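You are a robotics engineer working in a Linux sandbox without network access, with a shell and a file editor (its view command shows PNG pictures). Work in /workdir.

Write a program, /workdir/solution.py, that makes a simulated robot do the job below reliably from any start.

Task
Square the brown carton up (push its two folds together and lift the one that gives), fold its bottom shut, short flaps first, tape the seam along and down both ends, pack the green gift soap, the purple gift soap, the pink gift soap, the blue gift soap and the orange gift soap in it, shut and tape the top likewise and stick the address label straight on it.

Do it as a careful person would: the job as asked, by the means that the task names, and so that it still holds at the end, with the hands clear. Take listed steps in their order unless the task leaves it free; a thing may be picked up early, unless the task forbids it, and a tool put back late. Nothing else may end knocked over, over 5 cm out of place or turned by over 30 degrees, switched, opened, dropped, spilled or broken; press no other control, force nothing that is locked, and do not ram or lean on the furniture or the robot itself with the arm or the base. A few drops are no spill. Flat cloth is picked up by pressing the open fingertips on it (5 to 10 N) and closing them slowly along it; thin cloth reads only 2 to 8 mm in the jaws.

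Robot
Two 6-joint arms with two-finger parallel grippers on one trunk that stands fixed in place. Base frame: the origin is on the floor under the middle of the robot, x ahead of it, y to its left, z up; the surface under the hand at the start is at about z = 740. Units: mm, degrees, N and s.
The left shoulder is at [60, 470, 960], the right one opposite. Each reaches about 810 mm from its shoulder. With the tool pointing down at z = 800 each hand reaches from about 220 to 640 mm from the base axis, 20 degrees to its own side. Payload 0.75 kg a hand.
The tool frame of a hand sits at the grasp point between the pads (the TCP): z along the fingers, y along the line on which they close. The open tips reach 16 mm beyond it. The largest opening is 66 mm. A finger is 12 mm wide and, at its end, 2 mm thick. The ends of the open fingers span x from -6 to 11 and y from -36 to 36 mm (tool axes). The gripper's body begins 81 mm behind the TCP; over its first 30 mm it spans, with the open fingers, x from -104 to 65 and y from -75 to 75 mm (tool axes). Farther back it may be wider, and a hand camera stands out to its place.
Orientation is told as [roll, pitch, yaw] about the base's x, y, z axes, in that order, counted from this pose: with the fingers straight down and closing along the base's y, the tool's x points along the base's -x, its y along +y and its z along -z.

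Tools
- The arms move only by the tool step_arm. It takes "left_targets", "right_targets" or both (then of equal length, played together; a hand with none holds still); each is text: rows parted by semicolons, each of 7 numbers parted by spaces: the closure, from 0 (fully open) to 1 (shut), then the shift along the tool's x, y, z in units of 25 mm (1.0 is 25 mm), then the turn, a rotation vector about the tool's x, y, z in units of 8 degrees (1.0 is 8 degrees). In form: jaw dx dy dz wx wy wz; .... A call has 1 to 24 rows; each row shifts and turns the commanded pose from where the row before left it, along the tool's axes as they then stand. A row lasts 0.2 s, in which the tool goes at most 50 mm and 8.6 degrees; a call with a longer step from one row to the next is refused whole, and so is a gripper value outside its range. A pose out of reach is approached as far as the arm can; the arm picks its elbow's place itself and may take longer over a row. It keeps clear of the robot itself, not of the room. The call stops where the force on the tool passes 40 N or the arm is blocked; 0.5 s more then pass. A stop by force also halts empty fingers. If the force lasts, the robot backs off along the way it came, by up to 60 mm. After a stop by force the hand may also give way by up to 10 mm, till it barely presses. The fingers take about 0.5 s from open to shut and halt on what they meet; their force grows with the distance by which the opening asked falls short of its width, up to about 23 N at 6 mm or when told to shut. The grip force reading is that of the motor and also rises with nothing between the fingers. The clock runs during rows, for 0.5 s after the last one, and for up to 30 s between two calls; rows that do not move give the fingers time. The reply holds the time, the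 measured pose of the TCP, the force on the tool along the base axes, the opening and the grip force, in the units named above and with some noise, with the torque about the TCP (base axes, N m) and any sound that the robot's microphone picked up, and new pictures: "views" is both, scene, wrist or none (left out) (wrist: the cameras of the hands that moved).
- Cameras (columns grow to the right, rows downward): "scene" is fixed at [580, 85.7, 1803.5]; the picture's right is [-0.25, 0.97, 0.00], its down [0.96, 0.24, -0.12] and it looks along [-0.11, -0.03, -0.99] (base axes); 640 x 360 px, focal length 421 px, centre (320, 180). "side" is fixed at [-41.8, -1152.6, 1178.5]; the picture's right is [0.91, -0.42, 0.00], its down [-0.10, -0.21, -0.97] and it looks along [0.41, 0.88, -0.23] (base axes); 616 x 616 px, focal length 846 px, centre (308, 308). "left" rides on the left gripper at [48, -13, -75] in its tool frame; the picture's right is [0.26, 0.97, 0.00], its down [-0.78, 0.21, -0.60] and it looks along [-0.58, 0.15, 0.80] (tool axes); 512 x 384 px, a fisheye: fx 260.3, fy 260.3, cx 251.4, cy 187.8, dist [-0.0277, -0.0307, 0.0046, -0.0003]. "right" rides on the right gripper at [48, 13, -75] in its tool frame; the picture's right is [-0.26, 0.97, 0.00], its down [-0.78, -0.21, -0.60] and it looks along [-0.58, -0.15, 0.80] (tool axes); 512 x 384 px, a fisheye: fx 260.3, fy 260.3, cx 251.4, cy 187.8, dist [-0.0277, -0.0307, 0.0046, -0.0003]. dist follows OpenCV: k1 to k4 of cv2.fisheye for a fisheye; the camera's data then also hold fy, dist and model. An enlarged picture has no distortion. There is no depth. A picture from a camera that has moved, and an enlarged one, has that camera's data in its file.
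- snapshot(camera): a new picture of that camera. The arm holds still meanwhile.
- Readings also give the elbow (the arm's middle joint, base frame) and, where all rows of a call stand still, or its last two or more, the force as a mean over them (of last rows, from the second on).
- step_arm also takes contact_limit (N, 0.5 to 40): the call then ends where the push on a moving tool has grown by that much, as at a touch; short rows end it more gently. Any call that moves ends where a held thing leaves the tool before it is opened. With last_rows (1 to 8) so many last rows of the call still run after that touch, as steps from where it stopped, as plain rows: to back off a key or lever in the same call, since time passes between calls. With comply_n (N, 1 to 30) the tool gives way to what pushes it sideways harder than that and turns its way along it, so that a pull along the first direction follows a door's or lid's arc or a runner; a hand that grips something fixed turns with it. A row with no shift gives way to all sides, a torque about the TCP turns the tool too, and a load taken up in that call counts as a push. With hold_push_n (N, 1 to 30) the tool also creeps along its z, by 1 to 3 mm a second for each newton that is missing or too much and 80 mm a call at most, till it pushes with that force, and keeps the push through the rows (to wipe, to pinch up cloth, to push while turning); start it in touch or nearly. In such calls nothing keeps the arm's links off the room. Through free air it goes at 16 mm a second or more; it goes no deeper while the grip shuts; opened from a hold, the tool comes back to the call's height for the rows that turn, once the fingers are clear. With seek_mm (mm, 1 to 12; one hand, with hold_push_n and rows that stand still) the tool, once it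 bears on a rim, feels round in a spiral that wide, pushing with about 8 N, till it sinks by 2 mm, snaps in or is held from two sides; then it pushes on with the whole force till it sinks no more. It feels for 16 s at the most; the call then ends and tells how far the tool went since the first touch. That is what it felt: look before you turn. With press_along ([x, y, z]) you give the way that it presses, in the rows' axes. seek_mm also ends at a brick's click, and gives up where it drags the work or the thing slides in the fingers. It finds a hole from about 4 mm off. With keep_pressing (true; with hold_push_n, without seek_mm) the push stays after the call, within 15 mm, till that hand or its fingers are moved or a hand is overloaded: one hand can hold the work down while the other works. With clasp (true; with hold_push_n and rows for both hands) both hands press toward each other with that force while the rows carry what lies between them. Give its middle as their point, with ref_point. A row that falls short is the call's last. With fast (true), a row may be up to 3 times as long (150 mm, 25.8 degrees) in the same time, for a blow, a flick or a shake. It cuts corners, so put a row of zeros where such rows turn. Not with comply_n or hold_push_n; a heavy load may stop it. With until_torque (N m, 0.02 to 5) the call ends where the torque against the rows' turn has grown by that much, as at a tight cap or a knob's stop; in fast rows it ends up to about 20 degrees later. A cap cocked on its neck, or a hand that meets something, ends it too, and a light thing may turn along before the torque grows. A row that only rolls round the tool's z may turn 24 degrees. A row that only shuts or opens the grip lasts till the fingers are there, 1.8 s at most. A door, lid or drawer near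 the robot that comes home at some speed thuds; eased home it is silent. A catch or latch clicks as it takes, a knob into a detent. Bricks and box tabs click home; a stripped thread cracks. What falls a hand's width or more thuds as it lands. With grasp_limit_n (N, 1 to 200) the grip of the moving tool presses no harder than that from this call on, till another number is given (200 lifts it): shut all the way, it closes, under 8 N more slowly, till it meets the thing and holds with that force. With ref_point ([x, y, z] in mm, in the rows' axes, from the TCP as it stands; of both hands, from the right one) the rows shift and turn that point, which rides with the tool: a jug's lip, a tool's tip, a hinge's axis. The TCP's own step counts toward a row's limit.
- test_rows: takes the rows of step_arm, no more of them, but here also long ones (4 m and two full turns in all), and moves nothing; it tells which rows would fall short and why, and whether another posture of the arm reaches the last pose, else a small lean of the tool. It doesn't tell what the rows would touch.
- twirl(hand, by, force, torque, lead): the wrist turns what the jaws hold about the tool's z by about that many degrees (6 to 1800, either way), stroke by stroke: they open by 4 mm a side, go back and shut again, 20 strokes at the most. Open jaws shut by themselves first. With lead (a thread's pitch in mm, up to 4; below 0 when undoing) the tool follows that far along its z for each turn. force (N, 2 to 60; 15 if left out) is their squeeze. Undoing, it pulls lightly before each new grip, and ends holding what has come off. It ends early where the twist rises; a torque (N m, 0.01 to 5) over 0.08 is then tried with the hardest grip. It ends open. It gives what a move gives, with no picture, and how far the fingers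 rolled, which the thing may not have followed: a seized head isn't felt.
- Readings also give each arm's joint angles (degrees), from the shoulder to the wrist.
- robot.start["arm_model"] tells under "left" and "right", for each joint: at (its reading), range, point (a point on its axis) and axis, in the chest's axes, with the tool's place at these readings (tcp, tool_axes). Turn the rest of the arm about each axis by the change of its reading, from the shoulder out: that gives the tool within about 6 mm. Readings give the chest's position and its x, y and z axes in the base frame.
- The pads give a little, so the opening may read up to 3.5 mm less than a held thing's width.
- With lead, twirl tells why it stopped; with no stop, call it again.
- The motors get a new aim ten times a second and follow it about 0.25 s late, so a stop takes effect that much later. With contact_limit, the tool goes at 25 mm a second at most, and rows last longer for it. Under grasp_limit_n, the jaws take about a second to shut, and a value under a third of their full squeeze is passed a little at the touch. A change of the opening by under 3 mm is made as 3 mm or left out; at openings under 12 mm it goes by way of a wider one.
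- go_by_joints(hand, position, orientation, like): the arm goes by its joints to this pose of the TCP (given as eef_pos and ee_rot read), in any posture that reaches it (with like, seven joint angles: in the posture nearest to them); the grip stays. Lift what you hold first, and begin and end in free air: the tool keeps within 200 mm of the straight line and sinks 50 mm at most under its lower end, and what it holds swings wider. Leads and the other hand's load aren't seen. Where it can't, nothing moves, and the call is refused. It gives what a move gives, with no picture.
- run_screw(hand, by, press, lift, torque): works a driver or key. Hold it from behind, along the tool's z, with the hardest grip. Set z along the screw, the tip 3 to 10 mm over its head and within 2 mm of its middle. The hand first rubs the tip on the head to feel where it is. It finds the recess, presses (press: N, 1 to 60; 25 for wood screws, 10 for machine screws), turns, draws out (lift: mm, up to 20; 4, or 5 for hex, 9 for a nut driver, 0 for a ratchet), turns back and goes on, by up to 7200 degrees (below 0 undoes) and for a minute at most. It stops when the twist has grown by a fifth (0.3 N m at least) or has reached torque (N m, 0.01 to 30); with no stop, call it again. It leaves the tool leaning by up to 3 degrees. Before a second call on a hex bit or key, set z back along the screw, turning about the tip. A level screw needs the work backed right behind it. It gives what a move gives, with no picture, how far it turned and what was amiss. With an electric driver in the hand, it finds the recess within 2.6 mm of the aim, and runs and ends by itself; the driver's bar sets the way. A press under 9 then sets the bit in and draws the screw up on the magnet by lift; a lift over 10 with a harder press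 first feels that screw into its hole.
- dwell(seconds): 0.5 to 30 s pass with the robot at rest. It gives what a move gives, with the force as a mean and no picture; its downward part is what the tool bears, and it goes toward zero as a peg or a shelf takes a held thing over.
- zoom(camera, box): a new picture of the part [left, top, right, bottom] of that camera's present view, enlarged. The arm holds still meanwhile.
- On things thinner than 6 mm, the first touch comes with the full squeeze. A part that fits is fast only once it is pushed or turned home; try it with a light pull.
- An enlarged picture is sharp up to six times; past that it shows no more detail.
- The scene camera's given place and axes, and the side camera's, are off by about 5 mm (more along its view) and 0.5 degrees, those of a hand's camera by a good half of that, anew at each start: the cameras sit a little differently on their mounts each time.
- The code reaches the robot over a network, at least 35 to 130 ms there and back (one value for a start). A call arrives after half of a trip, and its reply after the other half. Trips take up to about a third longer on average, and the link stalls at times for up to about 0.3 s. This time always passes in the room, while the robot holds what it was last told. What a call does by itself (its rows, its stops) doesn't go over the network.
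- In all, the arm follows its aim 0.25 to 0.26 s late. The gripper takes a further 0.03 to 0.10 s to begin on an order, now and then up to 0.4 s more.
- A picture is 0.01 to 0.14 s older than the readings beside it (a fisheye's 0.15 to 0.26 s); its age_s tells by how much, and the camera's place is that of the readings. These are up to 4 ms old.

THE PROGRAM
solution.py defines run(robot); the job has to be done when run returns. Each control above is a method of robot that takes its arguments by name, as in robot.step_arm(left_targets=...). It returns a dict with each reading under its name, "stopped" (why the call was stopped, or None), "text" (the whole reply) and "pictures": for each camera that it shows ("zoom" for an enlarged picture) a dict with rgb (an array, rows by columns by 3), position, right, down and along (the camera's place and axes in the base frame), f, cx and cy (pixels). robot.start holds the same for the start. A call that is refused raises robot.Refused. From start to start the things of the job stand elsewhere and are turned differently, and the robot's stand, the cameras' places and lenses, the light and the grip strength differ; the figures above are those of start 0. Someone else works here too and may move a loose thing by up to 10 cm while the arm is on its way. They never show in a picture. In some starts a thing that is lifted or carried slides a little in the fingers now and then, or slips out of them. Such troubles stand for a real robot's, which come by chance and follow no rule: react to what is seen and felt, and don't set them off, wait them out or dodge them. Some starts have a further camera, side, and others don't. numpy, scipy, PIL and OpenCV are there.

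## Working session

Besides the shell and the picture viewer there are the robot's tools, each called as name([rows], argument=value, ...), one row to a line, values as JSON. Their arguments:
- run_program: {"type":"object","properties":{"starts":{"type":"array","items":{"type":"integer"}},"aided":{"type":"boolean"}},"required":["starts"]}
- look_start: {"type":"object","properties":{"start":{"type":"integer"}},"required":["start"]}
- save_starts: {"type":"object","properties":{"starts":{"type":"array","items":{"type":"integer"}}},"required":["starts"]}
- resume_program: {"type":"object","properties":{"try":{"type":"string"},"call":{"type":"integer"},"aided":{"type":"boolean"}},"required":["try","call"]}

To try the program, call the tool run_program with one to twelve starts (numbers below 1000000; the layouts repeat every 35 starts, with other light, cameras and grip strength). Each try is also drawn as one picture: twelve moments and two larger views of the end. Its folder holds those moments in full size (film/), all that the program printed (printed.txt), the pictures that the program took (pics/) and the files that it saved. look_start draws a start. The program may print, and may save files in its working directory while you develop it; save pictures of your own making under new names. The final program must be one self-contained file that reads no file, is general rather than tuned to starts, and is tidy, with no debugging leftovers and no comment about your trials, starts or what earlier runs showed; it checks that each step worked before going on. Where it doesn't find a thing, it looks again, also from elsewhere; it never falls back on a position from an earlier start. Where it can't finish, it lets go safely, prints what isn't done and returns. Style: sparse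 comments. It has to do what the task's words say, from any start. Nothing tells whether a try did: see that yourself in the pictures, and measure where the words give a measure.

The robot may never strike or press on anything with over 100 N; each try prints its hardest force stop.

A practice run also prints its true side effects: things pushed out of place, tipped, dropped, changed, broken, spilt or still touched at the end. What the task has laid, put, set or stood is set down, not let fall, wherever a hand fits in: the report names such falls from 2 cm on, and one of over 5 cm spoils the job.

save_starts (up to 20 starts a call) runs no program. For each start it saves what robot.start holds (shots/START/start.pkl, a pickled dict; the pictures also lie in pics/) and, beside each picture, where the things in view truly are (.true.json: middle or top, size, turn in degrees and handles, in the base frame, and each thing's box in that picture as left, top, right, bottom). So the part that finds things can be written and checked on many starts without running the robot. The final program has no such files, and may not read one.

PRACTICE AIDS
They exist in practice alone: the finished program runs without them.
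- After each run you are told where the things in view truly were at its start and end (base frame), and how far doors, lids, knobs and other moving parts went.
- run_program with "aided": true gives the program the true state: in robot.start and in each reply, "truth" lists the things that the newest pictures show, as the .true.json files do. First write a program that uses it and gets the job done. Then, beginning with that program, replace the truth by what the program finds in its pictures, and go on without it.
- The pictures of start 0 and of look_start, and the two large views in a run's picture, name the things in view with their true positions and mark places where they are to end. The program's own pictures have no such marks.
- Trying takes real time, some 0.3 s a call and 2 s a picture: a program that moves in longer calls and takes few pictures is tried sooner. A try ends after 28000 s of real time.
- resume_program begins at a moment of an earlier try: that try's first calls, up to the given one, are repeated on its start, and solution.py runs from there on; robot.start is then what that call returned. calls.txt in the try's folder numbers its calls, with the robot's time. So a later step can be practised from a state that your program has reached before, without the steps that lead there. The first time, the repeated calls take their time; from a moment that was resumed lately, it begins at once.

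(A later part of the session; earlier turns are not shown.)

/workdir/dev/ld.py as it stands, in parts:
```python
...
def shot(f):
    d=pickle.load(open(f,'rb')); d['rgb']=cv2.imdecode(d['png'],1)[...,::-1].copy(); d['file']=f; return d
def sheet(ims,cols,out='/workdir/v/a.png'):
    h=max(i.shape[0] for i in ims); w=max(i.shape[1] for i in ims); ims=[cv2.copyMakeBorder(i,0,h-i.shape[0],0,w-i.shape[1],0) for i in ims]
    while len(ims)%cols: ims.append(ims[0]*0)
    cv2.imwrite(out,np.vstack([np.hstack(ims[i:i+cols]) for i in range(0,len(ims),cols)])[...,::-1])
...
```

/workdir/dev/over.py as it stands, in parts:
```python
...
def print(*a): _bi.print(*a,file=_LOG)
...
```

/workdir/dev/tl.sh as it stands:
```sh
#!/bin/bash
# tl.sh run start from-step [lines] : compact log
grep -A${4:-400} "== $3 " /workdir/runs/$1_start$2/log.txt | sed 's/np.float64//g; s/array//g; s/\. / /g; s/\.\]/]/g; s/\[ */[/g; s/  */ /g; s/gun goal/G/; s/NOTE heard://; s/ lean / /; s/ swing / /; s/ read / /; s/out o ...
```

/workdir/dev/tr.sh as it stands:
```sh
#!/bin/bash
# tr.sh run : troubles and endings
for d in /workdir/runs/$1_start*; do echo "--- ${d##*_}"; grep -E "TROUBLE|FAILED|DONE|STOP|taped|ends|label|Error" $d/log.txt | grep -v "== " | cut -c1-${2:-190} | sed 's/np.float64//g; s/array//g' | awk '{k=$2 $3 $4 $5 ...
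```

```bash
cd /workdir && dev/tr.sh 126 170 | grep -vE "label \(|ends \{-1, 1\}|ends \{1, -1\}|taped 1.00" | dev/cl 165
```

```text
--- start35
#402 taped 0.78
#637 STOP stopped in row 16 (left hand): the held thing left the tool; the commanded pose 
#637 TROUBLE stopped in row 16 (left hand): the held thing left the tool; the commanded pose is now the measured one ['<lambda>:1157', 'pack:1630', 'move:1914', 'mov
#674 TROUBLE the purple soap was not found ['<lambda>:1157', 'pack:1628', 'take_soap:1648', 'find_soap:1675'] l[234 667 1122] gap65.6 r[299 -655 1179] gap53.6
#685 TROUBLE the purple soap was not found ['<lambda>:1157', 'pack:1628', 'take_soap:1648', 'find_soap:1675'] l[237 667 1123] gap65.6 r[299 -655 1179] gap66.0
#700 FAILED Trouble('the purple soap was not found') ['attempt:1167', 'told:1966', '<lambda>:1157', 'pack:1628', 'take_soap:1648']
--- start36
#744 TROUBLE the roller has missed the carton ['tape:1437', 'run_tape:1990', 'run_tape:1492', 'stroke:2023'] l[230 754 1237] gap66.1 r[358 -384 924] gap36.0
#921 DONE t1583 real2109
--- start37
#401 ends {-1}
#588 ends {-1}
#903 TROUBLE the orange soap is not under the hand ['<lambda>:1157', 'pack:1628', 'take_soap:1655'] l[599 380 838] gap65.8 r[301 -658 1179] gap36.4
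#1201 DONE t1909 real2638
--- start38
#316 TROUBLE the roller has missed the carton ['tape:1437', 'run_tape:1990', 'run_tape:1492', 'stroke:2023'] l[206 747 1194] gap66.1 r[392 -277 925] gap36.1
#457 ends {-1}
#605 ends {-1}
#693 TROUBLE the roller has missed the carton ['tape:1437', 'run_tape:1990', 'run_tape:1492', 'stroke:2023'] l[214 748 1204] gap66.1 r[391 -277 924] gap36.1
#1419 DONE t2338 real3270
--- start45
#365 ends {-1}
#512 ends {-1}
#1109 DONE t1810 real2445
--- start47
#391 ends {-1}
#481 TROUBLE the roller has missed the carton ['tape:1437', 'run_tape:1990', 'run_tape:1492', 'stroke:2023'] l[210 743 1186] gap66.0 r[396 -379 924] gap36.0
#563 TROUBLE the roller has missed the carton ['tape:1437', 'run_tape:1990', 'run_tape:1492', 'stroke:2023'] l[207 746 1191] gap66.0 r[395 -378 925] gap36.0
#717 TROUBLE the gun slipped ['tape:1437', 'run_tape:1990', 'run_tape:1499', 'over_last_edge:1118'] l[307 585 1147] gap0.0 r[395 -377 925] gap36.4
#1314 DONE t2183 real3058
--- start48
#376 ends {-1}
#814 STOP stopped in row 2 (left hand): the arm was blocked (hand on something outside); t
#814 TROUBLE stopped in row 2 (left hand): the arm was blocked (hand on something outside); the commanded pose is now the measured one ['fold_top:1708', 'follow:1935
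#856 STOP stopped in row 2 (right hand): the force on the tool passed its limit at 40 N (t
#856 TROUBLE stopped in row 2 (right hand): the force on the tool passed its limit at 40 N (the readings are from after the stop); the commanded pose is now the me [
#880 STOP stopped in row 4 (right hand): the force on the tool passed its limit at 40 N (t
#880 TROUBLE stopped in row 4 (right hand): the force on the tool passed its limit at 40 N (the readings are from after the stop); the commanded pose is now the me [
#944 STOP stopped in row 1 (left hand): the arm was blocked; the commanded pose is now the
#944 TROUBLE stopped in row 1 (left hand): the arm was blocked; the commanded pose is now the measured one ['fold_top:1708', 'follow:1935', 'follow:536', 'move:511']
#949 FAILED Trouble('stopped in row 1 (left hand): the arm was blocked; the commanded pose is now the measured one') ['attempt:1167', 'told:1966', 'fold_top:1708', '
--- start63
#292 TROUBLE the roller has missed the carton ['tape:1437', 'run_tape:1990', 'run_tape:1492', 'stroke:2023'] l[218 738 1186] gap65.5 r[453 -412 924] gap35.9
#847 TROUBLE the roller has missed the carton ['tape:1437', 'run_tape:1990', 'run_tape:1492', 'stroke:2023'] l[319 672 1227] gap65.5 r[452 -411 924] gap35.9
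#1177 TROUBLE the tape does not stick to the flaps ['tape:1437', 'run_tape:1990', 'run_tape:1493'] l[320 672 1230] gap65.5 r[449 -413 922] gap35.9
#1304 TROUBLE the tape does not stick to the flaps ['tape:1437', 'run_tape:1990', 'run_tape:1493'] l[320 673 1234] gap65.5 r[449 -413 921] gap35.9
#1309 FAILED Trouble('the tape does not stick to the flaps') ['attempt:1167', 'told:1966', 'tape:1437', 'run_tape:1990', 'run_tape:1493']
--- start67
#361 ends {-1}
#649 TROUBLE the blue soap is not under the hand ['<lambda>:1157', 'pack:1628', 'take_soap:1655'] l[423 332 838] gap65.7 r[308 -650 1175] gap36.3
#669 STOP stopped in row 5 (left hand): the held thing left the tool; the commanded pose i
#669 TROUBLE stopped in row 5 (left hand): the held thing left the tool; the commanded pose is now the measured one ['<lambda>:1157', 'pack:1630', 'move:1914', 'move
#731 STOP stopped in row 5 (left hand): the held thing left the tool; the commanded pose i
#731 TROUBLE stopped in row 5 (left hand): the held thing left the tool; the commanded pose is now the measured one ['<lambda>:1157', 'pack:1630', 'move:1914', 'move
#773 STOP stopped in row 6 (left hand): the held thing left the tool; the commanded pose i
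#773 TROUBLE stopped in row 6 (left hand): the held thing left the tool; the commanded pose is now the measured one ['<lambda>:1157', 'pack:1630', 'move:1914', 'move
#1005 TROUBLE the roller has missed the carton ['tape:1437', 'run_tape:1990', 'run_tape:1492', 'stroke:2023'] l[214 759 1238] gap65.7 r[347 -282 922] gap36.0
#1189 DONE t2080 real2779
--- start69
#163 TROUBLE the carton is not square ['square:1261'] l[158 744 1158] gap0.0 r[302 -608 1149] gap65.6
#211 TROUBLE the finger missed the ledge ['square:1257', 'g:1942', 'pin:1314'] l[302 36 745] gap0.0 r[302 -608 1149] gap65.6
#296 TROUBLE the carton is not square ['square:1261'] l[129 740 1160] gap0.0 r[303 -610 1148] gap65.6
#381 FAILED Trouble('the carton is not square') ['attempt:1167', 'told:1966', 'square:1261']
--- start97
#348 ends {-1}
#970 DONE t1564 real2097
--- start99
#376 TROUBLE the tape does not stick to the flaps ['tape:1437', 'run_tape:1990', 'run_tape:1493'] l[201 750 1193] gap65.9 r[352 -356 923] gap36.3
#496 TROUBLE the gun slipped ['tape:1437', 'run_tape:1990', 'run_tape:1498', 'stroke:2023'] l[308 598 1156] gap0.0 r[351 -357 924] gap36.3
#619 TROUBLE the tape does not stick to the flaps ['tape:1437', 'run_tape:1990', 'run_tape:1493'] l[203 751 1197] gap65.9 r[350 -356 922] gap35.9
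#745 TROUBLE the gun slipped ['tape:1437', 'run_tape:1990', 'run_tape:1498', 'stroke:2023'] l[305 588 1150] gap0.0 r[352 -356 922] gap35.9
#749 FAILED Trouble('the gun slipped') ['attempt:1167', 'told:1966', 'tape:1437', 'run_tape:1990', 'run_tape:1498']
```

```bash
cd /workdir && for s in 38 45; do echo "-- $s"; dev/tl.sh 126 $s 5 140 | grep -E "see|stroke|TROUBLE|ends|taped" | head -24; done
```

```text
-- 38
#253 see -1 [0 0 0 1 -2] 0.50 goal [-143 -0 -45] [-146 -3 -48] F0 g21.7 true [-145 -3 -49] [-1 0 1] tls -50 3 -4
#254 see -1 [-0 0 0 2 -1] 0.49 goal [-143 0 -45] [-147 -2 -48] F0 g21.7 true [-144 -2 -48] [-1 1 0] tls -50 3 -4
#261 FORCE r 28 [26 -4 -8] [2 45 60 70 78 -44] ['stroke', 'stroke', 'land']
#265 see -1 [0 0 0 2 -1] 0.50 goal [-125 -1 -45] [-125 -1 -42] F5 g21.7 true [-124 0 -44] [-1 1 1] tls -50 3 -3
#268 stroke (-1, -46, -2, 2) True 2 goal [-125 0 -2] [-125 2 1] F5 g21.7 true [-125 3 -2] [-1 0 1] tls -49 4 -3
#270 see 0 [1 0 0 1 1] 0.45 goal [-97 1 31] [-94 2 30] F0 g21.7 true [-96 5 29] [-1 2 2] tls -22 1 -3
#281 see 0 [0 0 0 0 2] 0.40 goal [-99 1 -6] [-122 -13 -25] F5 g21.7 true [-124 -20 -25] [1 -2 -2] tls -17 -0 3
#292 see 0 [1 0 0 1 2] 0.43 goal [-100 -1 7] [-124 -10 -1] F5 g21.7 true [-124 -11 -1] [-0 -0 -1] tls -18 1 0
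#316 TROUBLE the roller has missed the carton ['tape:1437', 'run_tape:1990', 'run_tape:1492', 'stroke:2023'] l[206 747 1194] gap66.1 r[392 -277 925] g
#357 see -1 [0 0 0 1 -1] 0.49 goal [-143 -1 -46] [-148 0 -46] F0 g21.7 true [-145 0 -46] [-1 1 -0] tls -51 1 -2
#358 see -1 [0 0 0 1 -1] 0.50 goal [-143 -0 -46] [-148 1 -46] F0 g21.7 true [-145 0 -46] [-1 1 -0] tls -51 1 -2
#369 see -1 [0 0 0 2 -1] 0.48 goal [-128 0 -46] [-128 1 -43] F5 g21.7 true [-126 1 -46] [-1 0 1] tls -51 1 -2
#372 stroke (-1, -46, -2, 2) True 2 goal [-128 0 -2] [-127 2 2] F5 g21.7 true [-125 0 -1] [-0 -1 0] tls -51 2 -0
#374 see 0 [0 0 0 1 2] 0.46 goal [-95 1 31] [-89 2 31] F0 g21.7 true [-93 2 28] [-0 1 2] tls -22 1 -3
#384 see 0 [1 2 0 2 1] 0.42 goal [-96 -1 15] [-101 -4 14] F5 g22.0 true [-102 -4 14] [0 2 -0] tls -23 -0 -3
#387 stroke (0, -99, 30, 4) True 5 goal [30 -0 14] [18 -2 15] F5 g22.0 true [20 -6 15] [1 0 -2] tls -20 2 1
#395 see 0 [2 3 0 3 2] 0.34 goal [30 -0 15] [21 -3 16] F5 g22.0 true [21 -5 15] [1 0 -2] tls -20 2 1
#398 stroke (0, 30, 102, 2) True 3 goal [102 0 16] [93 -3 16] F5 g22.0 true [93 1 15] [0 4 2] tls -20 2 -4
#400 see 0 [1 2 0 4 2] 0.35 goal [99 1 31] [98 0 33] F0 g22.0 true [102 2 32] [0 2 0] tls -21 3 -1
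#402 see 1 [1 1 0 -2 4] 0.55 goal [144 -3 -13] [147 -3 -16] F0 g22.0 true [149 -4 -20] [1 1 0] tls 56 9 5
#411 FORCE r 28 [-6 26 -6] [96 43 57 -70 84 34] ['stroke', 'stroke', 'land']
#413 see 1 [3 4 0 -1 4] 0.53 goal [128 -4 -9] [127 1 -7] F6 g22.4 true [130 -2 -10] [2 3 -1] tls 57 8 3
#421 see 1 [3 7 0 0 4] 0.54 goal [140 -3 -11] [142 -3 -14] F0 g22.8 true [145 -8 -16] [4 5 -1] tls 57 6 4
#432 see 1 [3 8 0 0 4] 0.52 goal [129 2 -12] [129 3 -12] F4 g22.8 true [130 -4 -13] [4 5 -1] tls 58 5 4
-- 45
#253 see -1 [-1 0 0 -3 1] 0.50 goal [-138 2 -45] [-137 0 -50] F0 g21.8 true [-141 4 -58] [-2 1 1] tls -50 0 -5
#254 see -1 [-1 0 0 -2 1] 0.52 goal [-138 3 -45] [-138 1 -50] F0 g21.8 true [-141 2 -57] [-1 0 1] tls -50 0 -4
#263 FORCE r 27 [25 -5 -8] [-3 43 65 67 81 -43] ['stroke', 'stroke', 'land']
#265 see -1 [-1 0 0 -2 1] 0.51 goal [-124 -1 -45] [-124 -0 -44] F5 g21.8 true [-126 2 -52] [-1 -0 1] tls -50 1 -3
#268 stroke (-1, -46, -2, 2) True 2 goal [-124 0 -2] [-123 1 0] F5 g21.8 true [-126 3 -8] [-1 -1 1] tls -50 2 -2
#270 see 0 [-0 0 0 -0 1] 0.45 goal [-100 1 33] [-97 3 34] F0 g21.8 true [-102 8 27] [-1 1 2] tls -21 1 -3
#281 see 0 [1 2 0 -1 3] 0.48 goal [-94 -2 17] [-99 -5 17] F5 g22.1 true [-100 -2 15] [0 3 -1] tls -24 -1 -4
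#284 stroke (0, -99, 30, 4) True 5 goal [30 -0 17] [20 -3 16] F5 g22.1 true [18 -2 13] [1 2 -0] tls -21 0 -1
#292 see 0 [1 -2 0 3 2] 0.45 goal [19 1 12] [10 -2 11] F5 g22.1 true [21 -7 14] [2 1 -2] tls -21 0 1
#295 stroke (0, 30, 102, 2) True 2 goal [102 -0 11] [94 -2 10] F5 g22.1 true [106 -4 15] [2 1 -2] tls -24 0 -1
#297 see 0 [-1 -2 0 3 2] 0.43 goal [102 5 32] [103 4 33] F0 g21.8 true [111 7 34] [-0 2 0] tls -24 1 -4
#299 see 1 [1 -2 0 3 3] 0.53 goal [143 -6 -14] [149 -8 -17] F0 g21.8 true [156 -2 -26] [1 1 -1] tls 55 5 0
#310 see 1 [1 8 0 4 3] 0.53 goal [128 1 -13] [125 7 -8] F6 g23.3 true [130 3 -15] [2 6 -4] tls 57 2 -1
#321 see 1 [1 8 0 4 4] 0.51 goal [127 1 -8] [127 3 -7] F3 g23.3 true [131 -3 -16] [2 7 -4] tls 59 -1 1
#329 see 1 [1 8 0 4 4] 0.51 goal [139 1 -9] [141 1 -10] F0 g23.3 true [144 -5 -16] [2 6 -4] tls 58 -1 3
#340 see 1 [0 8 0 4 4] 0.51 goal [127 0 -9] [127 1 -10] F4 g23.3 true [131 -6 -16] [2 6 -4] tls 59 -1 1
#348 see 1 [0 8 0 4 4] 0.52 goal [138 -1 -8] [137 -2 -10] F0 g23.3 true [140 -10 -17] [2 6 -4] tls 58 -2 3
#359 see 1 [0 8 0 4 3] 0.52 goal [127 -0 -9] [126 1 -9] F4 g23.3 true [130 -7 -16] [2 6 -4] tls 59 -1 -0
#362 stroke (1, -12, -60, 2) False 0 goal [126 -0 -60] [127 1 -59] F4 g23.3 true [130 -7 -66] [2 6 -4] tls 58 -1 0
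#365 ends {-1}
#413 see -1 [1 1 0 -4 -0] 0.43 goal [-138 -5 -44] [-139 -8 -48] F0 g21.8 true [-141 -3 -55] [-1 1 0] tls -50 0 -4
#414 see -1 [1 1 0 -4 0] 0.42 goal [-138 -4 -44] [-139 -7 -48] F0 g21.8 true [-141 -3 -55] [-1 1 0] tls -50 0 -4
#423 FORCE r 27 [26 -5 -7] [-2 44 64 68 80 -44] ['stroke', 'stroke', 'land']
#425 see -1 [1 0 0 -4 -0] 0.45 goal [-124 -1 -45] [-124 -1 -43] F5 g21.8 true [-127 2 -54] [0 -1 2] tls -49 1 -3
```

```bash
cd /workdir && diff bak/124/f_gun.py f/f_gun.py; for s in 60; do echo "-- $s"; dev/tl.sh 124 $s 5 140 | grep -E "see|stroke|TROUBLE|ends|taped" | head -16; done
```

```text
34c34
<         """The state is the turn about the tool's y and z, and a shift."""
---
>         """The state is the turn about the tool's y and z, how far the handle has slid out, and a level shift."""
36c36
<         self.arm.tip = self.axes @ (ROLLER - GUN_GRIP) + state[2:] @ self.arm.rot
---
>         self.arm.tip = self.axes @ (ROLLER - GUN_GRIP - UP * state[2]) + state[3:] @ self.arm.rot[:2]
45c45,46
<             return np.einsum("sij,qkj->sqki", axes, GUN_FACES - GUN_GRIP) + (tcp + states[:, 2:])[:, None, None]
---
>             grip = tcp - axes[..., 2] * states[:, 2:3] + states[:, 3:] @ np.eye(2, 3)
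>             return np.einsum("sij,qkj->sqki", axes, GUN_FACES - GUN_GRIP) + grip[:, None, None]
47,48d47
<         if not 15 < self.arm.gap < 30:
<             raise Trouble("the gun slipped")
50c49,50
<         pry, doubt = (self.state[1], 2) if face else (self.pried() / 3, self.pried() / 3 + 2)
---
>         nod, pry, slide = self.state[:3]
>         pry, doubt = (pry, 2) if face else (self.pried() / 3, self.pried() / 3 + 2)
52,54c52,57
<         state, score = edges.fit(shape, vec(self.state[0], pry, 0, 0, 0), vec(15, doubt, 4, 4, 0), vec(2, 2, 1, 1, 1))
<         if score > .25:
<             self.believe(state)
---
>         fits = [edges.fit(shape, vec(nod, pry, slide + more, 0, 0), vec(15, doubt, .7 * more, 4, 4), vec(2, 2, 1, 1, 1))
>                 for more in (0, 16)]
>         state, score = fits[int(fits[1][1] > 1.3 * fits[0][1])]
>         if score < .22 or not 15 < self.arm.gap < 30:
>             raise Trouble("the gun slipped")
>         self.believe(state)
134a138,140
>         self.see(FIRST_END)
>         if self.state[2] > 10:
>             raise Trouble("the gun hangs by the fingertips")
-- 60
#228 see -1 [1 0 -2 4] 0.53 goal [-137 0 -45] [-138 -3 -50] F0 g21.8 true [-143 -2 -55] [-1 0 1] tls -50 0 -4
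#236 FORCE r 28 [26 -0 -8] [7 41 69 64 75 -48] ['stroke', 'stroke', 'land']
#239 see -1 [0 0 -2 3] 0.53 goal [-123 1 -46] [-123 1 -44] F5 g21.8 true [-127 2 -49] [-1 -0 1] tls -50 2 -4
#242 stroke (-1, -46, -2, 2) True 2 goal [-123 0 -2] [-122 -1 -1] F5 g21.9 true [-127 -1 -5] [-1 -0 1] tls -50 2 -3
#244 see 0 [0 -1 0 -0] 0.49 goal [-104 -2 33] [-98 -1 33] F0 g21.9 true [-102 1 27] [-1 1 2] tls -21 1 -3
#255 see 0 [2 0 -0 2] 0.46 goal [-96 -4 11] [-101 -5 11] F5 g22.2 true [-95 -7 14] [1 0 -4] tls -25 -0 -1
#258 stroke (0, -99, 30, 4) True 5 goal [30 0 11] [19 -2 10] F5 g22.3 true [25 -4 14] [2 3 -2] tls -24 0 -2
#264 see 0 [4 0 1 -1] 0.44 goal [28 -8 12] [17 -10 11] F5 g22.3 true [26 -9 13] [3 1 -3] tls -23 -0 0
#274 see 0 [3 -0 -0 0] 0.42 goal [31 2 15] [27 -0 15] F5 g21.9 true [26 2 14] [3 1 0] tls -21 2 -2
#277 stroke (0, 30, 102, 2) True 2 goal [102 0 15] [92 -2 15] F5 g21.9 true [93 4 14] [2 1 -0] tls -21 2 -2
#279 see 0 [4 0 -0 1] 0.41 goal [102 -0 32] [100 0 33] F0 g21.8 true [100 6 32] [2 1 0] tls -22 2 -2
#281 see 1 [3 1 3 -1] 0.48 goal [140 3 -12] [144 2 -15] F0 g21.8 true [143 5 -14] [3 0 0] tls 55 11 3
#288 FORCE r 28 [-7 27 -6] [101 43 58 -77 86 38] ['stroke', 'stroke', 'land']
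#292 see 1 [5 9 4 -1] 0.47 goal [131 -6 -14] [125 -0 -10] F6 g23.8 true [129 -1 -15] [6 9 -2] tls 53 10 -2
#293 FORCE r 28 [-11 25 -7] [101 42 64 -80 83 35] ['stroke', 'stroke', 'roll']
#295 stroke (1, -12, -60, 2) True 2 goal [125 0 -60] [123 2 -57] F6 g24.1 true [127 -6 -63] [8 11 -1] tls 54 10 -2
```

```bash
cd /workdir && for r in 124 126; do echo "=== $r"; grep -H "stroke (1" runs/${r}_start*/log.txt | sed 's/runs.*_start//; s/.log.txt:/ /; s/stroke (1, -12, -60, //; s/goal.*read//' | dev/cl 120; done
```

```text
=== 124
103 #322 2) True 3 [124 5 -48] F6 g23.8 true [128 2 -55] [3 9 -3] tls 52 16 6
103 #711 2) True 4 [127 -4 -65] F3 g24.2 true [130 -4 -71] [7 12 -1] tls 55 8 5
35 #477 2) True 3 [122 3 -59] F7 g23.6 true [127 1 -61] [2 8 -3] tls 55 8 3
44 #360 2) True 2 [125 3 -56] F4 g25.1 true [129 2 -51] [2 12 -3] tls 56 9 4
44 #814 2) True 3 [131 1 -58] F4 g24.7 true [129 -5 -61] [3 11 -3] tls 57 4 6
50 #306 2) True 3 [123 5 -54] F6 g23.7 true [127 -11 -57] [6 10 -2] tls 59 0 -3
50 #944 2) True 2 [125 -0 -60] F7 g23.1 true [127 -17 -60] [4 7 -2] tls 60 -3 2
51 #310 2) True 4 [125 -1 -63] F3 g24.2 true [127 -3 -65] [5 12 -1] tls 57 7 1
51 #696 2) True 3 [125 -1 -60] F3 g23.4 true [127 2 -65] [7 11 0] tls 60 2 3
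54 #299 2) True 2 [129 2 -65] F3 g24.0 true [126 3 -65] [13 13 2] tls 56 15 2
54 #782 2) True 4 [122 3 -54] F7 g23.8 true [126 -0 -59] [3 9 -3] tls 58 3 6
60 #295 2) True 2 [123 2 -57] F6 g24.1 true [127 -6 -63] [8 11 -1] tls 54 10 -2
60 #653 2) True 4 [123 0 -58] F6 g23.6 true [128 -8 -63] [2 7 -3] tls 59 -2 0
63 #314 2) True 3 [123 4 -59] F7 g24.2 true [128 -1 -66] [8 13 -0] tls 56 7 -2
66 #301 2) True 3 [126 2 -55] F6 g24.1 true [129 -4 -56] [2 9 -3] tls 53 14 3
66 #681 2) True 4 [119 3 -57] F6 g24.1 true [126 -13 -60] [5 9 -3] tls 59 -2 2
97 #294 2) True 3 [122 4 -55] F6 g23.0 true [128 -7 -61] [3 7 -2] tls 59 1 -2
=== 126
35 #384 2) True 2 [123 1 -59] F4 g23.8 true [129 0 -61] [4 9 -3] tls 57 4 2
35 #507 0) True 0 [123 -2 -64] F3 g24.1 true [130 -1 -68] [5 11 -2] tls 56 7 2
36 #325 2) True 2 [122 5 -53] F6 g23.8 true [128 3 -59] [6 10 -1] tls 58 1 -3
36 #846 2) True 4 [122 0 -60] F6 g23.8 true [128 -4 -67] [7 10 -2] tls 57 2 1
37 #397 2) False 0 [127 2 -58] F4 g24.5 true [133 1 -60] [6 11 -2] tls 58 3 2
37 #586 2) False 0 [128 3 -57] F4 g24.5 true [131 -3 -59] [5 11 -2] tls 57 5 2
37 #726 2) True 2 [125 1 -61] F4 g24.1 true [131 1 -63] [5 12 -2] tls 56 8 2
37 #1126 2) True 5 [120 0 -60] F6 g24.1 true [128 -9 -67] [7 12 -1] tls 56 5 1
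38 #454 2) False 0 [129 2 -59] F4 g22.8 true [130 -4 -61] [4 5 -1] tls 58 6 4
38 #602 2) False 0 [127 0 -58] F4 g23.6 true [130 -8 -59] [4 7 -2] tls 57 6 4
38 #832 2) False 0 [127 -2 -63] F4 g23.2 true [131 -5 -69] [3 6 -2] tls 54 12 7
38 #944 2) True 3 [125 3 -55] F7 g22.8 true [130 -5 -60] [3 4 -2] tls 53 14 5
38 #1347 2) True 3 [124 2 -56] F6 g22.8 true [128 -8 -63] [4 5 -1] tls 57 6 1
45 #362 2) False 0 [127 1 -59] F4 g23.3 true [130 -7 -66] [2 6 -4] tls 58 -1 0
45 #509 2) False 1 [128 1 -59] F4 g23.1 true [128 4 -66] [7 10 1] tls 60 2 -1
45 #623 2) True 2 [126 3 -56] F6 g23.7 true [131 1 -73] [6 11 -2] tls 54 7 -2
45 #1037 2) True 4 [124 1 -61] F6 g23.1 true [129 1 -77] [6 10 -1] tls 55 6 0
47 #387 2) False 0 [128 3 -58] F4 g23.5 true [131 0 -59] [1 7 -4] tls 59 -2 2
47 #816 2) True 3 [123 3 -56] F7 g24.5 true [129 -0 -60] [3 12 -2] tls 52 13 0
47 #1238 2) True 2 [126 1 -61] F3 g23.8 true [128 -1 -60] [4 10 -2] tls 60 0 1
48 #373 2) False 0 [127 2 -58] F4 g23.0 true [132 0 -65] [3 6 -2] tls 59 0 1
48 #523 2) True 2 [123 3 -60] F4 g23.2 true [130 3 -63] [5 6 -2] tls 60 1 1
63 #404 2) True 2 [125 2 -58] F6 g24.2 true [129 -2 -63] [7 12 -0] tls 57 6 -1
67 #358 2) False 1 [127 1 -58] F4 g24.5 true [131 1 -62] [6 11 -2] tls 58 3 0
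67 #480 2) True 2 [130 3 -57] F6 g24.5 true [130 -4 -71] [6 11 -2] tls 55 7 -0
67 #1116 2) True 4 [125 3 -55] F6 g24.2 true [127 -5 -63] [4 9 -3] tls 57 3 0
97 #345 2) False 0 [126 2 -62] F4 g23.0 true [130 -1 -67] [4 6 -2] tls 60 0 1
97 #492 2) True 2 [125 4 -60] F4 g23.5 true [131 1 -65] [5 8 -3] tls 59 0 1
97 #897 2) True 4 [124 2 -58] F6 g23.4 true [126 -6 -64] [5 7 -2] tls 58 2 1
```

```bash
cd /workdir && for s in 38 97 48; do echo "-- $s"; dev/tl.sh 126 $s 5 140 | awk '/stroke \(0, 30/{f=1} f{print} /taped|ends/{if(f)exit}' | grep -v FORCE | cut -c1-135; done; echo "-- 124/60"; dev/tl.sh 124 60 5 140 | awk '/stroke \(0, 30/{f=1} f{print} /taped|ends/{if(f)exit}' | grep -v FORCE| cut -c1-135
```

```text
-- 38
#398 stroke (0, 30, 102, 2) True 3 goal [102 0 16] [93 -3 16] F5 g22.0 true [93 1 15] [0 4 2] tls -20 2 -4
#400 see 0 [1 2 0 4 2] 0.35 goal [99 1 31] [98 0 33] F0 g22.0 true [102 2 32] [0 2 0] tls -21 3 -1
#402 see 1 [1 1 0 -2 4] 0.55 goal [144 -3 -13] [147 -3 -16] F0 g22.0 true [149 -4 -20] [1 1 0] tls 56 9 5
#409  rip
#413 see 1 [3 4 0 -1 4] 0.53 goal [128 -4 -9] [127 1 -7] F6 g22.4 true [130 -2 -10] [2 3 -1] tls 57 8 3
#421 see 1 [3 7 0 0 4] 0.54 goal [140 -3 -11] [142 -3 -14] F0 g22.8 true [145 -8 -16] [4 5 -1] tls 57 6 4
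#432 see 1 [3 8 0 0 4] 0.52 goal [129 2 -12] [129 3 -12] F4 g22.8 true [130 -4 -13] [4 5 -1] tls 58 5 4
#440 see 1 [3 8 0 -0 4] 0.52 goal [141 -0 -12] [141 -1 -12] F0 g22.8 true [144 -7 -13] [4 5 -1] tls 58 5 5
#451 see 1 [3 7 0 -0 4] 0.52 goal [128 -2 -11] [128 -1 -11] F4 g22.8 true [131 -8 -14] [4 5 -2] tls 58 5 4
#454 stroke (1, -12, -60, 2) False 0 goal [128 0 -60] [129 2 -59] F4 g22.8 true [130 -4 -61] [4 5 -1] tls 58 6 4
#456  snap
#457 ends {-1}
-- 97
#290 stroke (0, 30, 102, 2) True 2 goal [102 0 12] [95 0 13] F5 g22.1 true [97 0 13] [1 3 -0] tls -22 1 -2
#292 see 0 [-0 -2 0 3 2] 0.44 goal [94 4 28] [94 4 27] F0 g21.9 true [101 0 29] [1 -1 -2] tls -21 3 2
#294 see 1 [2 -2 0 -1 4] 0.58 goal [145 -7 -14] [148 -6 -17] F0 g21.8 true [152 -2 -23] [0 0 -0] tls 56 7 0
#301  rip
#305 see 1 [1 5 0 -0 4] 0.54 goal [128 1 -11] [126 4 -10] F6 g22.6 true [129 1 -14] [1 4 -2] tls 58 3 0
#313 see 1 [5 7 0 1 4] 0.54 goal [138 -11 -8] [138 -11 -14] F0 g23.0 true [142 -12 -19] [4 6 -2] tls 59 0 1
#324 see 1 [4 7 0 0 4] 0.50 goal [125 -0 -8] [125 0 -10] F4 g23.0 true [131 -1 -15] [4 7 -2] tls 61 -1 1
#332 see 1 [4 7 0 1 4] 0.50 goal [138 -0 -8] [140 -0 -11] F0 g23.0 true [144 -1 -15] [3 6 -2] tls 60 -1 4
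#342 see 1 [4 7 0 1 4] 0.49 goal [125 -0 -8] [125 2 -9] F4 g23.0 true [129 -1 -12] [4 6 -2] tls 61 -1 1
#345 stroke (1, -12, -60, 2) False 0 goal [125 -0 -60] [126 2 -62] F4 g23.0 true [130 -1 -67] [4 6 -2] tls 60 0 1
#347  snap
#348 ends {-1}
-- 48
#306 stroke (0, 30, 102, 2) True 2 goal [102 0 16] [91 -0 16] F5 g21.8 true [92 3 14] [0 1 0] tls -21 1 -3
#308 see 0 [1 -1 0 2 4] 0.51 goal [100 -0 31] [100 1 35] F0 g21.8 true [105 5 35] [0 2 0] tls -23 1 -3
#310 see 1 [3 -3 0 1 2] 0.48 goal [139 -11 -7] [143 -8 -10] F0 g21.8 true [150 3 -20] [1 0 -0] tls 56 5 1
#317  rip
#321 see 1 [2 5 0 2 3] 0.42 goal [130 5 -13] [127 9 -11] F6 g22.6 true [132 10 -18] [1 4 -3] tls 58 3 1
#332 see 1 [2 6 0 2 4] 0.50 goal [127 -1 -8] [127 1 -8] F6 g22.8 true [131 0 -14] [2 4 -2] tls 60 1 1
#340 see 1 [4 7 0 3 4] 0.52 goal [138 -6 -8] [140 -5 -10] F0 g23.2 true [144 -6 -15] [3 6 -2] tls 60 -1 2
#351 see 1 [4 7 0 3 4] 0.53 goal [128 0 -8] [128 4 -8] F4 g23.2 true [133 4 -13] [3 6 -2] tls 61 -1 2
#359 see 1 [3 7 0 3 4] 0.51 goal [138 -0 -8] [137 -1 -12] F0 g23.2 true [141 -1 -16] [3 6 -2] tls 62 -2 3
#370 see 1 [3 7 0 3 4] 0.53 goal [127 -1 -8] [127 0 -9] F4 g23.0 true [132 -1 -16] [3 6 -3] tls 60 -1 1
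#373 stroke (1, -12, -60, 2) False 0 goal [127 0 -60] [127 2 -58] F4 g23.0 true [132 0 -65] [3 6 -2] tls 59 0 1
#375  snap
#376 ends {-1}
-- 124/60
#277 stroke (0, 30, 102, 2) True 2 goal [102 0 15] [92 -2 15] F5 g21.9 true [93 4 14] [2 1 -0] tls -21 2 -2
#279 see 0 [4 0 -0 1] 0.41 goal [102 -0 32] [100 0 33] F0 g21.8 true [100 6 32] [2 1 0] tls -22 2 -2
#281 see 1 [3 1 3 -1] 0.48 goal [140 3 -12] [144 2 -15] F0 g21.8 true [143 5 -14] [3 0 0] tls 55 11 3
#288  rip
#292 see 1 [5 9 4 -1] 0.47 goal [131 -6 -14] [125 -0 -10] F6 g23.8 true [129 -1 -15] [6 9 -2] tls 53 10 -2
#293  rip
#295 stroke (1, -12, -60, 2) True 2 goal [125 0 -60] [123 2 -57] F6 g24.1 true [127 -6 -63] [8 11 -1] tls 54 10 -2
#297  snap
#298 ends {1, -1}
```

```bash
cd /workdir && diff bak/124/g_job.py f/g_job.py | grep -A12 -E "off_feeder|hold_down" | head -60; cat dev/show.py | head -30; ls runs/126_start38/shot | tr '\n' ' ' | cut -c1-600
```

```text
>         arm.hold_down(pose(0), 18)
313c324,325
<         grip = To(gun.at(44, 0, -7), turn(heading(gun.angle), -6) @ aim(gun.angle, 72, 180), .4)
---
>         off_feeder = np.clip(112 - (gun.at(44, 0) - self.label.at(44, 0))[1], 6, 16)
>         grip = To(gun.at(44, 0, -7), turn(heading(gun.angle), -off_feeder) @ aim(gun.angle, 72, 180), .4)
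347c359
<         other.move(brace.pushing(-18 * UP), speed=30)
---
>         other.hold_down(brace, 19)
"show.py cols scale run:start:n,n,n ..."
from ld import *
cols,sc=int(sys.argv[1]),float(sys.argv[2]); ims=[]
for a in sys.argv[3:]:
    r,s,ns=a.split(':'); D=glob.glob(f'/workdir/runs/{r}_start{s}')[0]; have=sorted(int(f[-8:-4]) for f in glob.glob(D+'/shot/*.pkl'))
    for n in ns.split(','):
        for k in ([h for h in have if int(n.split('-')[0])<=h<=int(n.split('-')[1])] if '-' in n else [min(have,key=lambda h:abs(h-int(n)))]):
            d=shot(f'{D}/shot/{k:04d}.pkl'); im=d['rgb']; f=sc*640/im.shape[1] if im.shape[1]>im.shape[0] else sc*480/im.shape[0]; im=cv2.resize(im,None,fx=f,fy=f,interpolation=cv2.INTER_AREA); cv2.putText(im,f'{s}#{k}',(4,16),0,.55,(255,255,0),2); ims.append(im)
sheet(ims,cols)
0007.pkl 0010.pkl 0015.pkl 0018.pkl 0021.pkl 0026.pkl 0029.pkl 0034.pkl 0037.pkl 0040.pkl 0042.pkl 0043.pkl 0048.pkl 0050.pkl 0051.pkl 0052.pkl 0069.pkl 0097.pkl 0135.pkl 0154.pkl 0188.pkl 0215.pkl 0216.pkl 0234.pkl 0253.pkl 0254.pkl 0265.pkl 0268.pkl 0270.pkl 0281.pkl 0292.pkl 0317.pkl 0318.pkl 0323.pkl 0324.pkl 0339.pkl 0357.pkl 0358.pkl 0369.pkl 0372.pkl 0374.pkl 0384.pkl 0387.pkl 0395.pkl 0398.pkl 0400.pkl 0402.pkl 0413.pkl 0421.pkl 0432.pkl 0440.pkl 0451.pkl 0454.pkl 0472.pkl 0473.pkl 0486.pkl 0504.pkl 0505.pkl 0516.pkl 0519.pkl 0521.pkl 0532.pkl 0535.pkl 0543.pkl 0546.pkl 0548.pkl 0550.p
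```

```bash
cd /workdir/dev && python3 show.py 3 0.8 126:38:413,454,472 126:97:305,345 124:60:295 && cat ld.py | head -30; python3 - <<'E'
from ld import *
d=shot('/workdir/runs/126_start38/shot/0413.pkl')
for t in d['truth']: print(t)
E
```

```text
import sys,glob,pickle,numpy as np,cv2
def code(*names):
    G={}
    exec(compile(''.join(open('/workdir/f/'+n).read() for n in names),'sol','exec'),G); return G
def shot(f):
    d=pickle.load(open(f,'rb')); d['rgb']=cv2.imdecode(d['png'],1)[...,::-1].copy(); d['file']=f; return d
def sheet(ims,cols,out='/workdir/v/a.png'):
    h=max(i.shape[0] for i in ims); w=max(i.shape[1] for i in ims); ims=[cv2.copyMakeBorder(i,0,h-i.shape[0],0,w-i.shape[1],0) for i in ims]
    while len(ims)%cols: ims.append(ims[0]*0)
    cv2.imwrite(out,np.vstack([np.hstack(ims[i:i+cols]) for i in range(0,len(ims),cols)])[...,::-1])
np.set_printoptions(precision=1,suppress=True,linewidth=170)
def old(run,n):
    import json
    f=f'/workdir/runs/{run}_start20/pics/{n:03d}_zoom'; d=json.load(open(f+'.json')); d['rgb']=cv2.imread(f+'.png')[...,::-1].copy(); return d
def draw(G,pic,quads,im=None,col=(0,255,255),txt=None):
    im=pic.rgb.copy() if im is None else im; E=G['Edges'].__new__(G['Edges']); E.picture=pic
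    a,b,t=E.visible(quads); c=quads.reshape(-1,3)
    for p in pic.pixel(c[a]+(c[b]-c[a])*t): cv2.circle(im,(int(round(p[0])),int(round(p[1]))),1,col,-1)
    if txt: cv2.putText(im,txt,(102,16),0,.55,(255,255,0),2)
    return im
def overviews():
    import json
    O={}
    for s in (30,5,13,22):
        f=f'/workdir/runs/104_start{s}/pics/'; n=sorted(glob.glob(f+'*scene.png'))[1][:-4]; d=json.load(open(n+'.json')); d['rgb']=cv2.imread(n+'.png')[...,::-1].copy(); O[s]=d
    for r in sorted(glob.glob('/workdir/runs/1*_start*')):
        for f in sorted(glob.glob(r+'/shot/000*.pkl')):
            d=shot(f)
            if d['camera']=='scene' and d['f']<500: O[int(r.split('start')[1])]=d; break
    return O
{'name': 'brown carton', 'centre': [334.0, -101.0, 862.0], 'size': [220.0, 91.0, 4.0], 'yaw': -43.0, 'tilt': 90, 'foot_top_z': [816.0, 907.0]}
{'name': 'green gift soap', 'centre': [344.0, 266.0, 764.0], 'size': [78.0, 50.0, 30.0], 'yaw': -2.0, 'tilt': 0, 'foot_top_z': [749.0, 779.0]}
{'name': 'brown carton inside', 'top': [386.0, -44.0, 901.0], 'size': [208.0, 138.0], 'yaw': -43.0}
{'name': 'purple gift soap', 'centre': [452.0, 264.0, 764.0], 'size': [78.0, 50.0, 30.0], 'yaw': -4.0, 'tilt': 0, 'foot_top_z': [749.0, 779.0]}
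{'name': 'pink gift soap', 'centre': [352.0, 349.0, 764.0], 'size': [78.0, 50.0, 30.0], 'yaw': -7.0, 'tilt': 0, 'foot_top_z': [749.0, 779.0]}
{'name': 'blue gift soap', 'centre': [461.0, 338.0, 764.0], 'size': [78.0, 50.0, 30.0], 'yaw': -1.0, 'tilt': 0, 'foot_top_z': [749.0, 779.0]}
{'name': 'orange gift soap', 'centre': [415.0, 428.0, 764.0], 'size': [78.0, 50.0, 30.0], 'yaw': -4.0, 'tilt': 0, 'foot_top_z': [749.0, 779.0]}
{'name': 'address label', 'centre': [362.0, -396.0, 824.0], 'size': [76.0, 114.0, 0.0], 'yaw': -90.0, 'tilt': 0, 'foot_top_z': [823.0, 825.0]}
{'name': 'brown carton back bottom flap', 'centre': [413.0, -16.0, 906.0], 'handles': [[419.0, -62.0, 906.0]], 'moves': 'turns', 'axis': [0.74, -0.68, 0.0], 'pivot': [438.0, 12.0, 906.0], 'now': 90.3, 'shut_open': [90.0, 0.0]}
{'name': 'brown carton back wall', 'centre': [438.0, 11.0, 861.0], 'moves': 'turns', 'axis': [0.0, 0.0, 1.0], 'pivot': [518.0, -64.0, 861.0], 'now': 90.5, 'shut_open': [90.0, 0.0]}
{'name': 'red tape gun', 'centre': [202.0, 75.0, 1016.0], 'size': [307.0, 125.0, 58.0], 'yaw': -33.0, 'tilt': 98, 'foot_top_z': [877.0, 1154.0], 'handles': [[130.0, 126.0, 1052.0]]}
{'name': 'brown carton left bottom flap', 'centre': [332.0, 5.0, 902.0], 'handles': [[370.0, 2.0, 901.0]], 'moves': 'turns', 'axis': [0.68, 0.73, -0.01], 'pivot': [304.0, 31.0, 903.0], 'now': 91.8, 'shut_open': [90.0, 0.0]}
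{'name': 'brown carton front bottom flap', 'centre': [360.0, -73.0, 907.0], 'handles': [[353.0, -27.0, 906.0]], 'moves': 'turns', 'axis': [-0.74, 0.68, 0.0], 'pivot': [334.0, -101.0, 907.0], 'now': 90.3, 'shut_open': [90.0, 0.0]}
{'name': 'brown carton right bottom flap', 'centre': [441.0, -94.0, 902.0], 'handles': [[402.0, -91.0, 902.0]], 'moves': 'turns', 'axis': [-0.68, -0.73, 0.01], 'pivot': [468.0, -120.0, 903.0], 'now': 90.7, 'shut_open': [90.0, 0.0]}
{'name': 'brown carton left wall', 'centre': [304.0, 31.0, 861.0], 'moves': 'turns', 'axis': [0.0, 0.0, 1.0], 'pivot': [356.0, 85.0, 861.0], 'now': 89.5, 'shut_open': [90.0, 0.0]}
{'name': 'brown carton back top flap', 'centre': [434.0, 7.0, 777.0], 'handles': [[430.0, 3.0, 748.0]], 'moves': 'turns', 'axis': [-0.74, 0.68, 0.0], 'pivot': [438.0, 11.0, 815.0], 'now': 9.3, 'shut_open': [90.0, 0.0]}
```

View /workdir/v/a.png

```text
The path /workdir/v/a.png does not exist. Please provide a valid path.
```

```bash
cd /workdir/dev && ls -la ../v | head; python3 show.py 3 0.8 126:38:413,454,472 126:97:305,345 124:60:295; ls -la ../v/a.png; df -h /workdir | tail -1
```

```text
total 7000
drwxr-xr-x  2 agent agent    4096 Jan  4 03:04 .
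drwxr-xr-x 12 agent agent    4096 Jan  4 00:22 ..
-rw-r--r--  1 agent agent 1560513 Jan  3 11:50 b.png
-rw-r--r--  1 agent agent 3205564 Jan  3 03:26 c.png
-rw-r--r--  1 agent agent  578797 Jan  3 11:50 t13.png
-rw-r--r--  1 agent agent  573084 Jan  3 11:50 t22.png
-rw-r--r--  1 agent agent  654230 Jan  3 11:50 t30.png
-rw-r--r--  1 agent agent  581104 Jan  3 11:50 t5.png
-rw-r--r-- 1 agent agent 1236571 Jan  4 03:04 ../v/a.png
/dev/vda        252G   12G   70G  15% /
```

View /workdir/v/a.png

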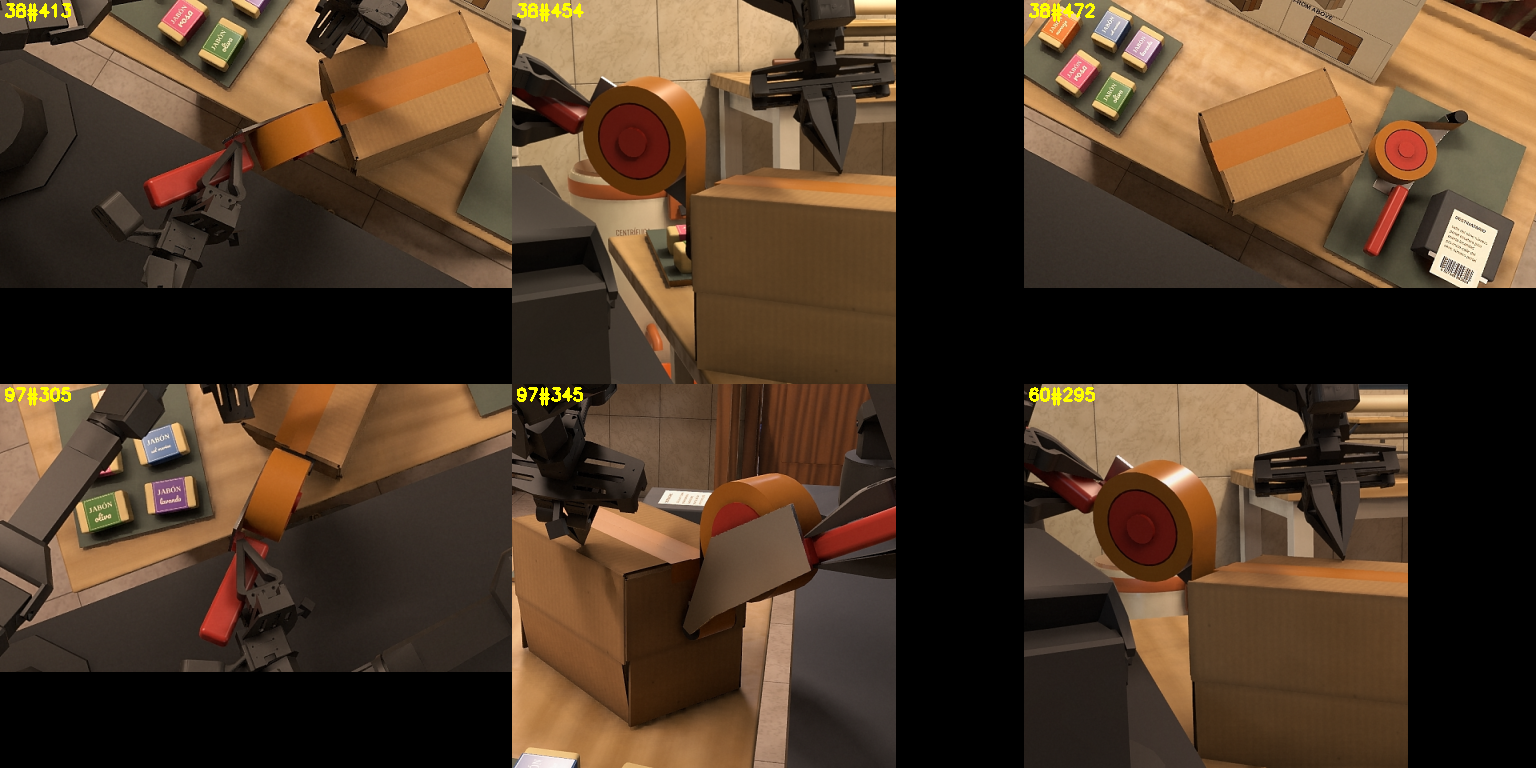

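```bash
cd /workdir/dev && dev=1; grep -E "stroke|look|TROU" ../runs/126_start97/log.txt | sed -n 6,22p | ./cl 60; ls ../runs/126_start97/film; python3 show.py 3 1.0 126:97:408,425,436
```

```text
#183 look on its [356 -99 49 88 64 91 -2 -1] moved [2 -2 -2]
#211 look on its [355 -98 48 88 85 85 50 54] moved [-1 1 -1]
#263 stroke (-1, -46, -2, 2) True 2 goal [-127 0 -2] read [-
#279 stroke (0, -99, 30, 4) True 5 goal [30 0 11] read [20 -
#290 stroke (0, 30, 102, 2) True 2 goal [102 0 12] read [95 
#345 stroke (1, -12, -60, 2) False 0 goal [125 -0 -60] read 
#364 look on its [356 -90 48 88 90 90 90 90] moved [1 8 0] w
#412 stroke (-1, -46, -2, 0) True 2 goal [-125 0 -2] read [-
#427 stroke (0, -99, 30, 4) True 5 goal [30 -0 11] read [18 
#436 stroke (0, 30, 102, 2) True 2 goal [102 -0 6] read [92 
#449 FORCE r 29 [-8 26 -7] [99 43 57 -69 90 37] ['stroke', '
#492 stroke (1, -12, -60, 2) True 2 goal [125 -0 -60] read [
#510 look on its [355 -80 47 88 90 90 90 90] moved [-1 10 -1
#533 look on its [384 -30 90 90 -4 1 -1 2] moved [-1 2 0] tr
#553 look standi [379 -62 89 91 -2 -2 3 -3] moved [-6 -1 -1]
#569 look standi [384 32 89 91 -2 -5 -2 -3] moved [-1 -3 -1]
#593 look standi [385 31 89 91 -3 -2 -7 -30] moved [0 -1 0] 
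00_0s.png
01_48s.png
02_83s.png
03_144s.png
04_235s.png
05_376s.png
06_518s.png
07_715s.png
08_881s.png
09_1090s.png
10_1276s.png
11_1567s.png
```

```bash
cd /workdir/dev && python3 - <<'E'
from ld import *
ims=[shot(f'/workdir/runs/126_start97/shot/{n:04d}.pkl')['rgb'] for n in (412,427,492)]
sheet(ims,3)
E
```

```text
(no output)
```

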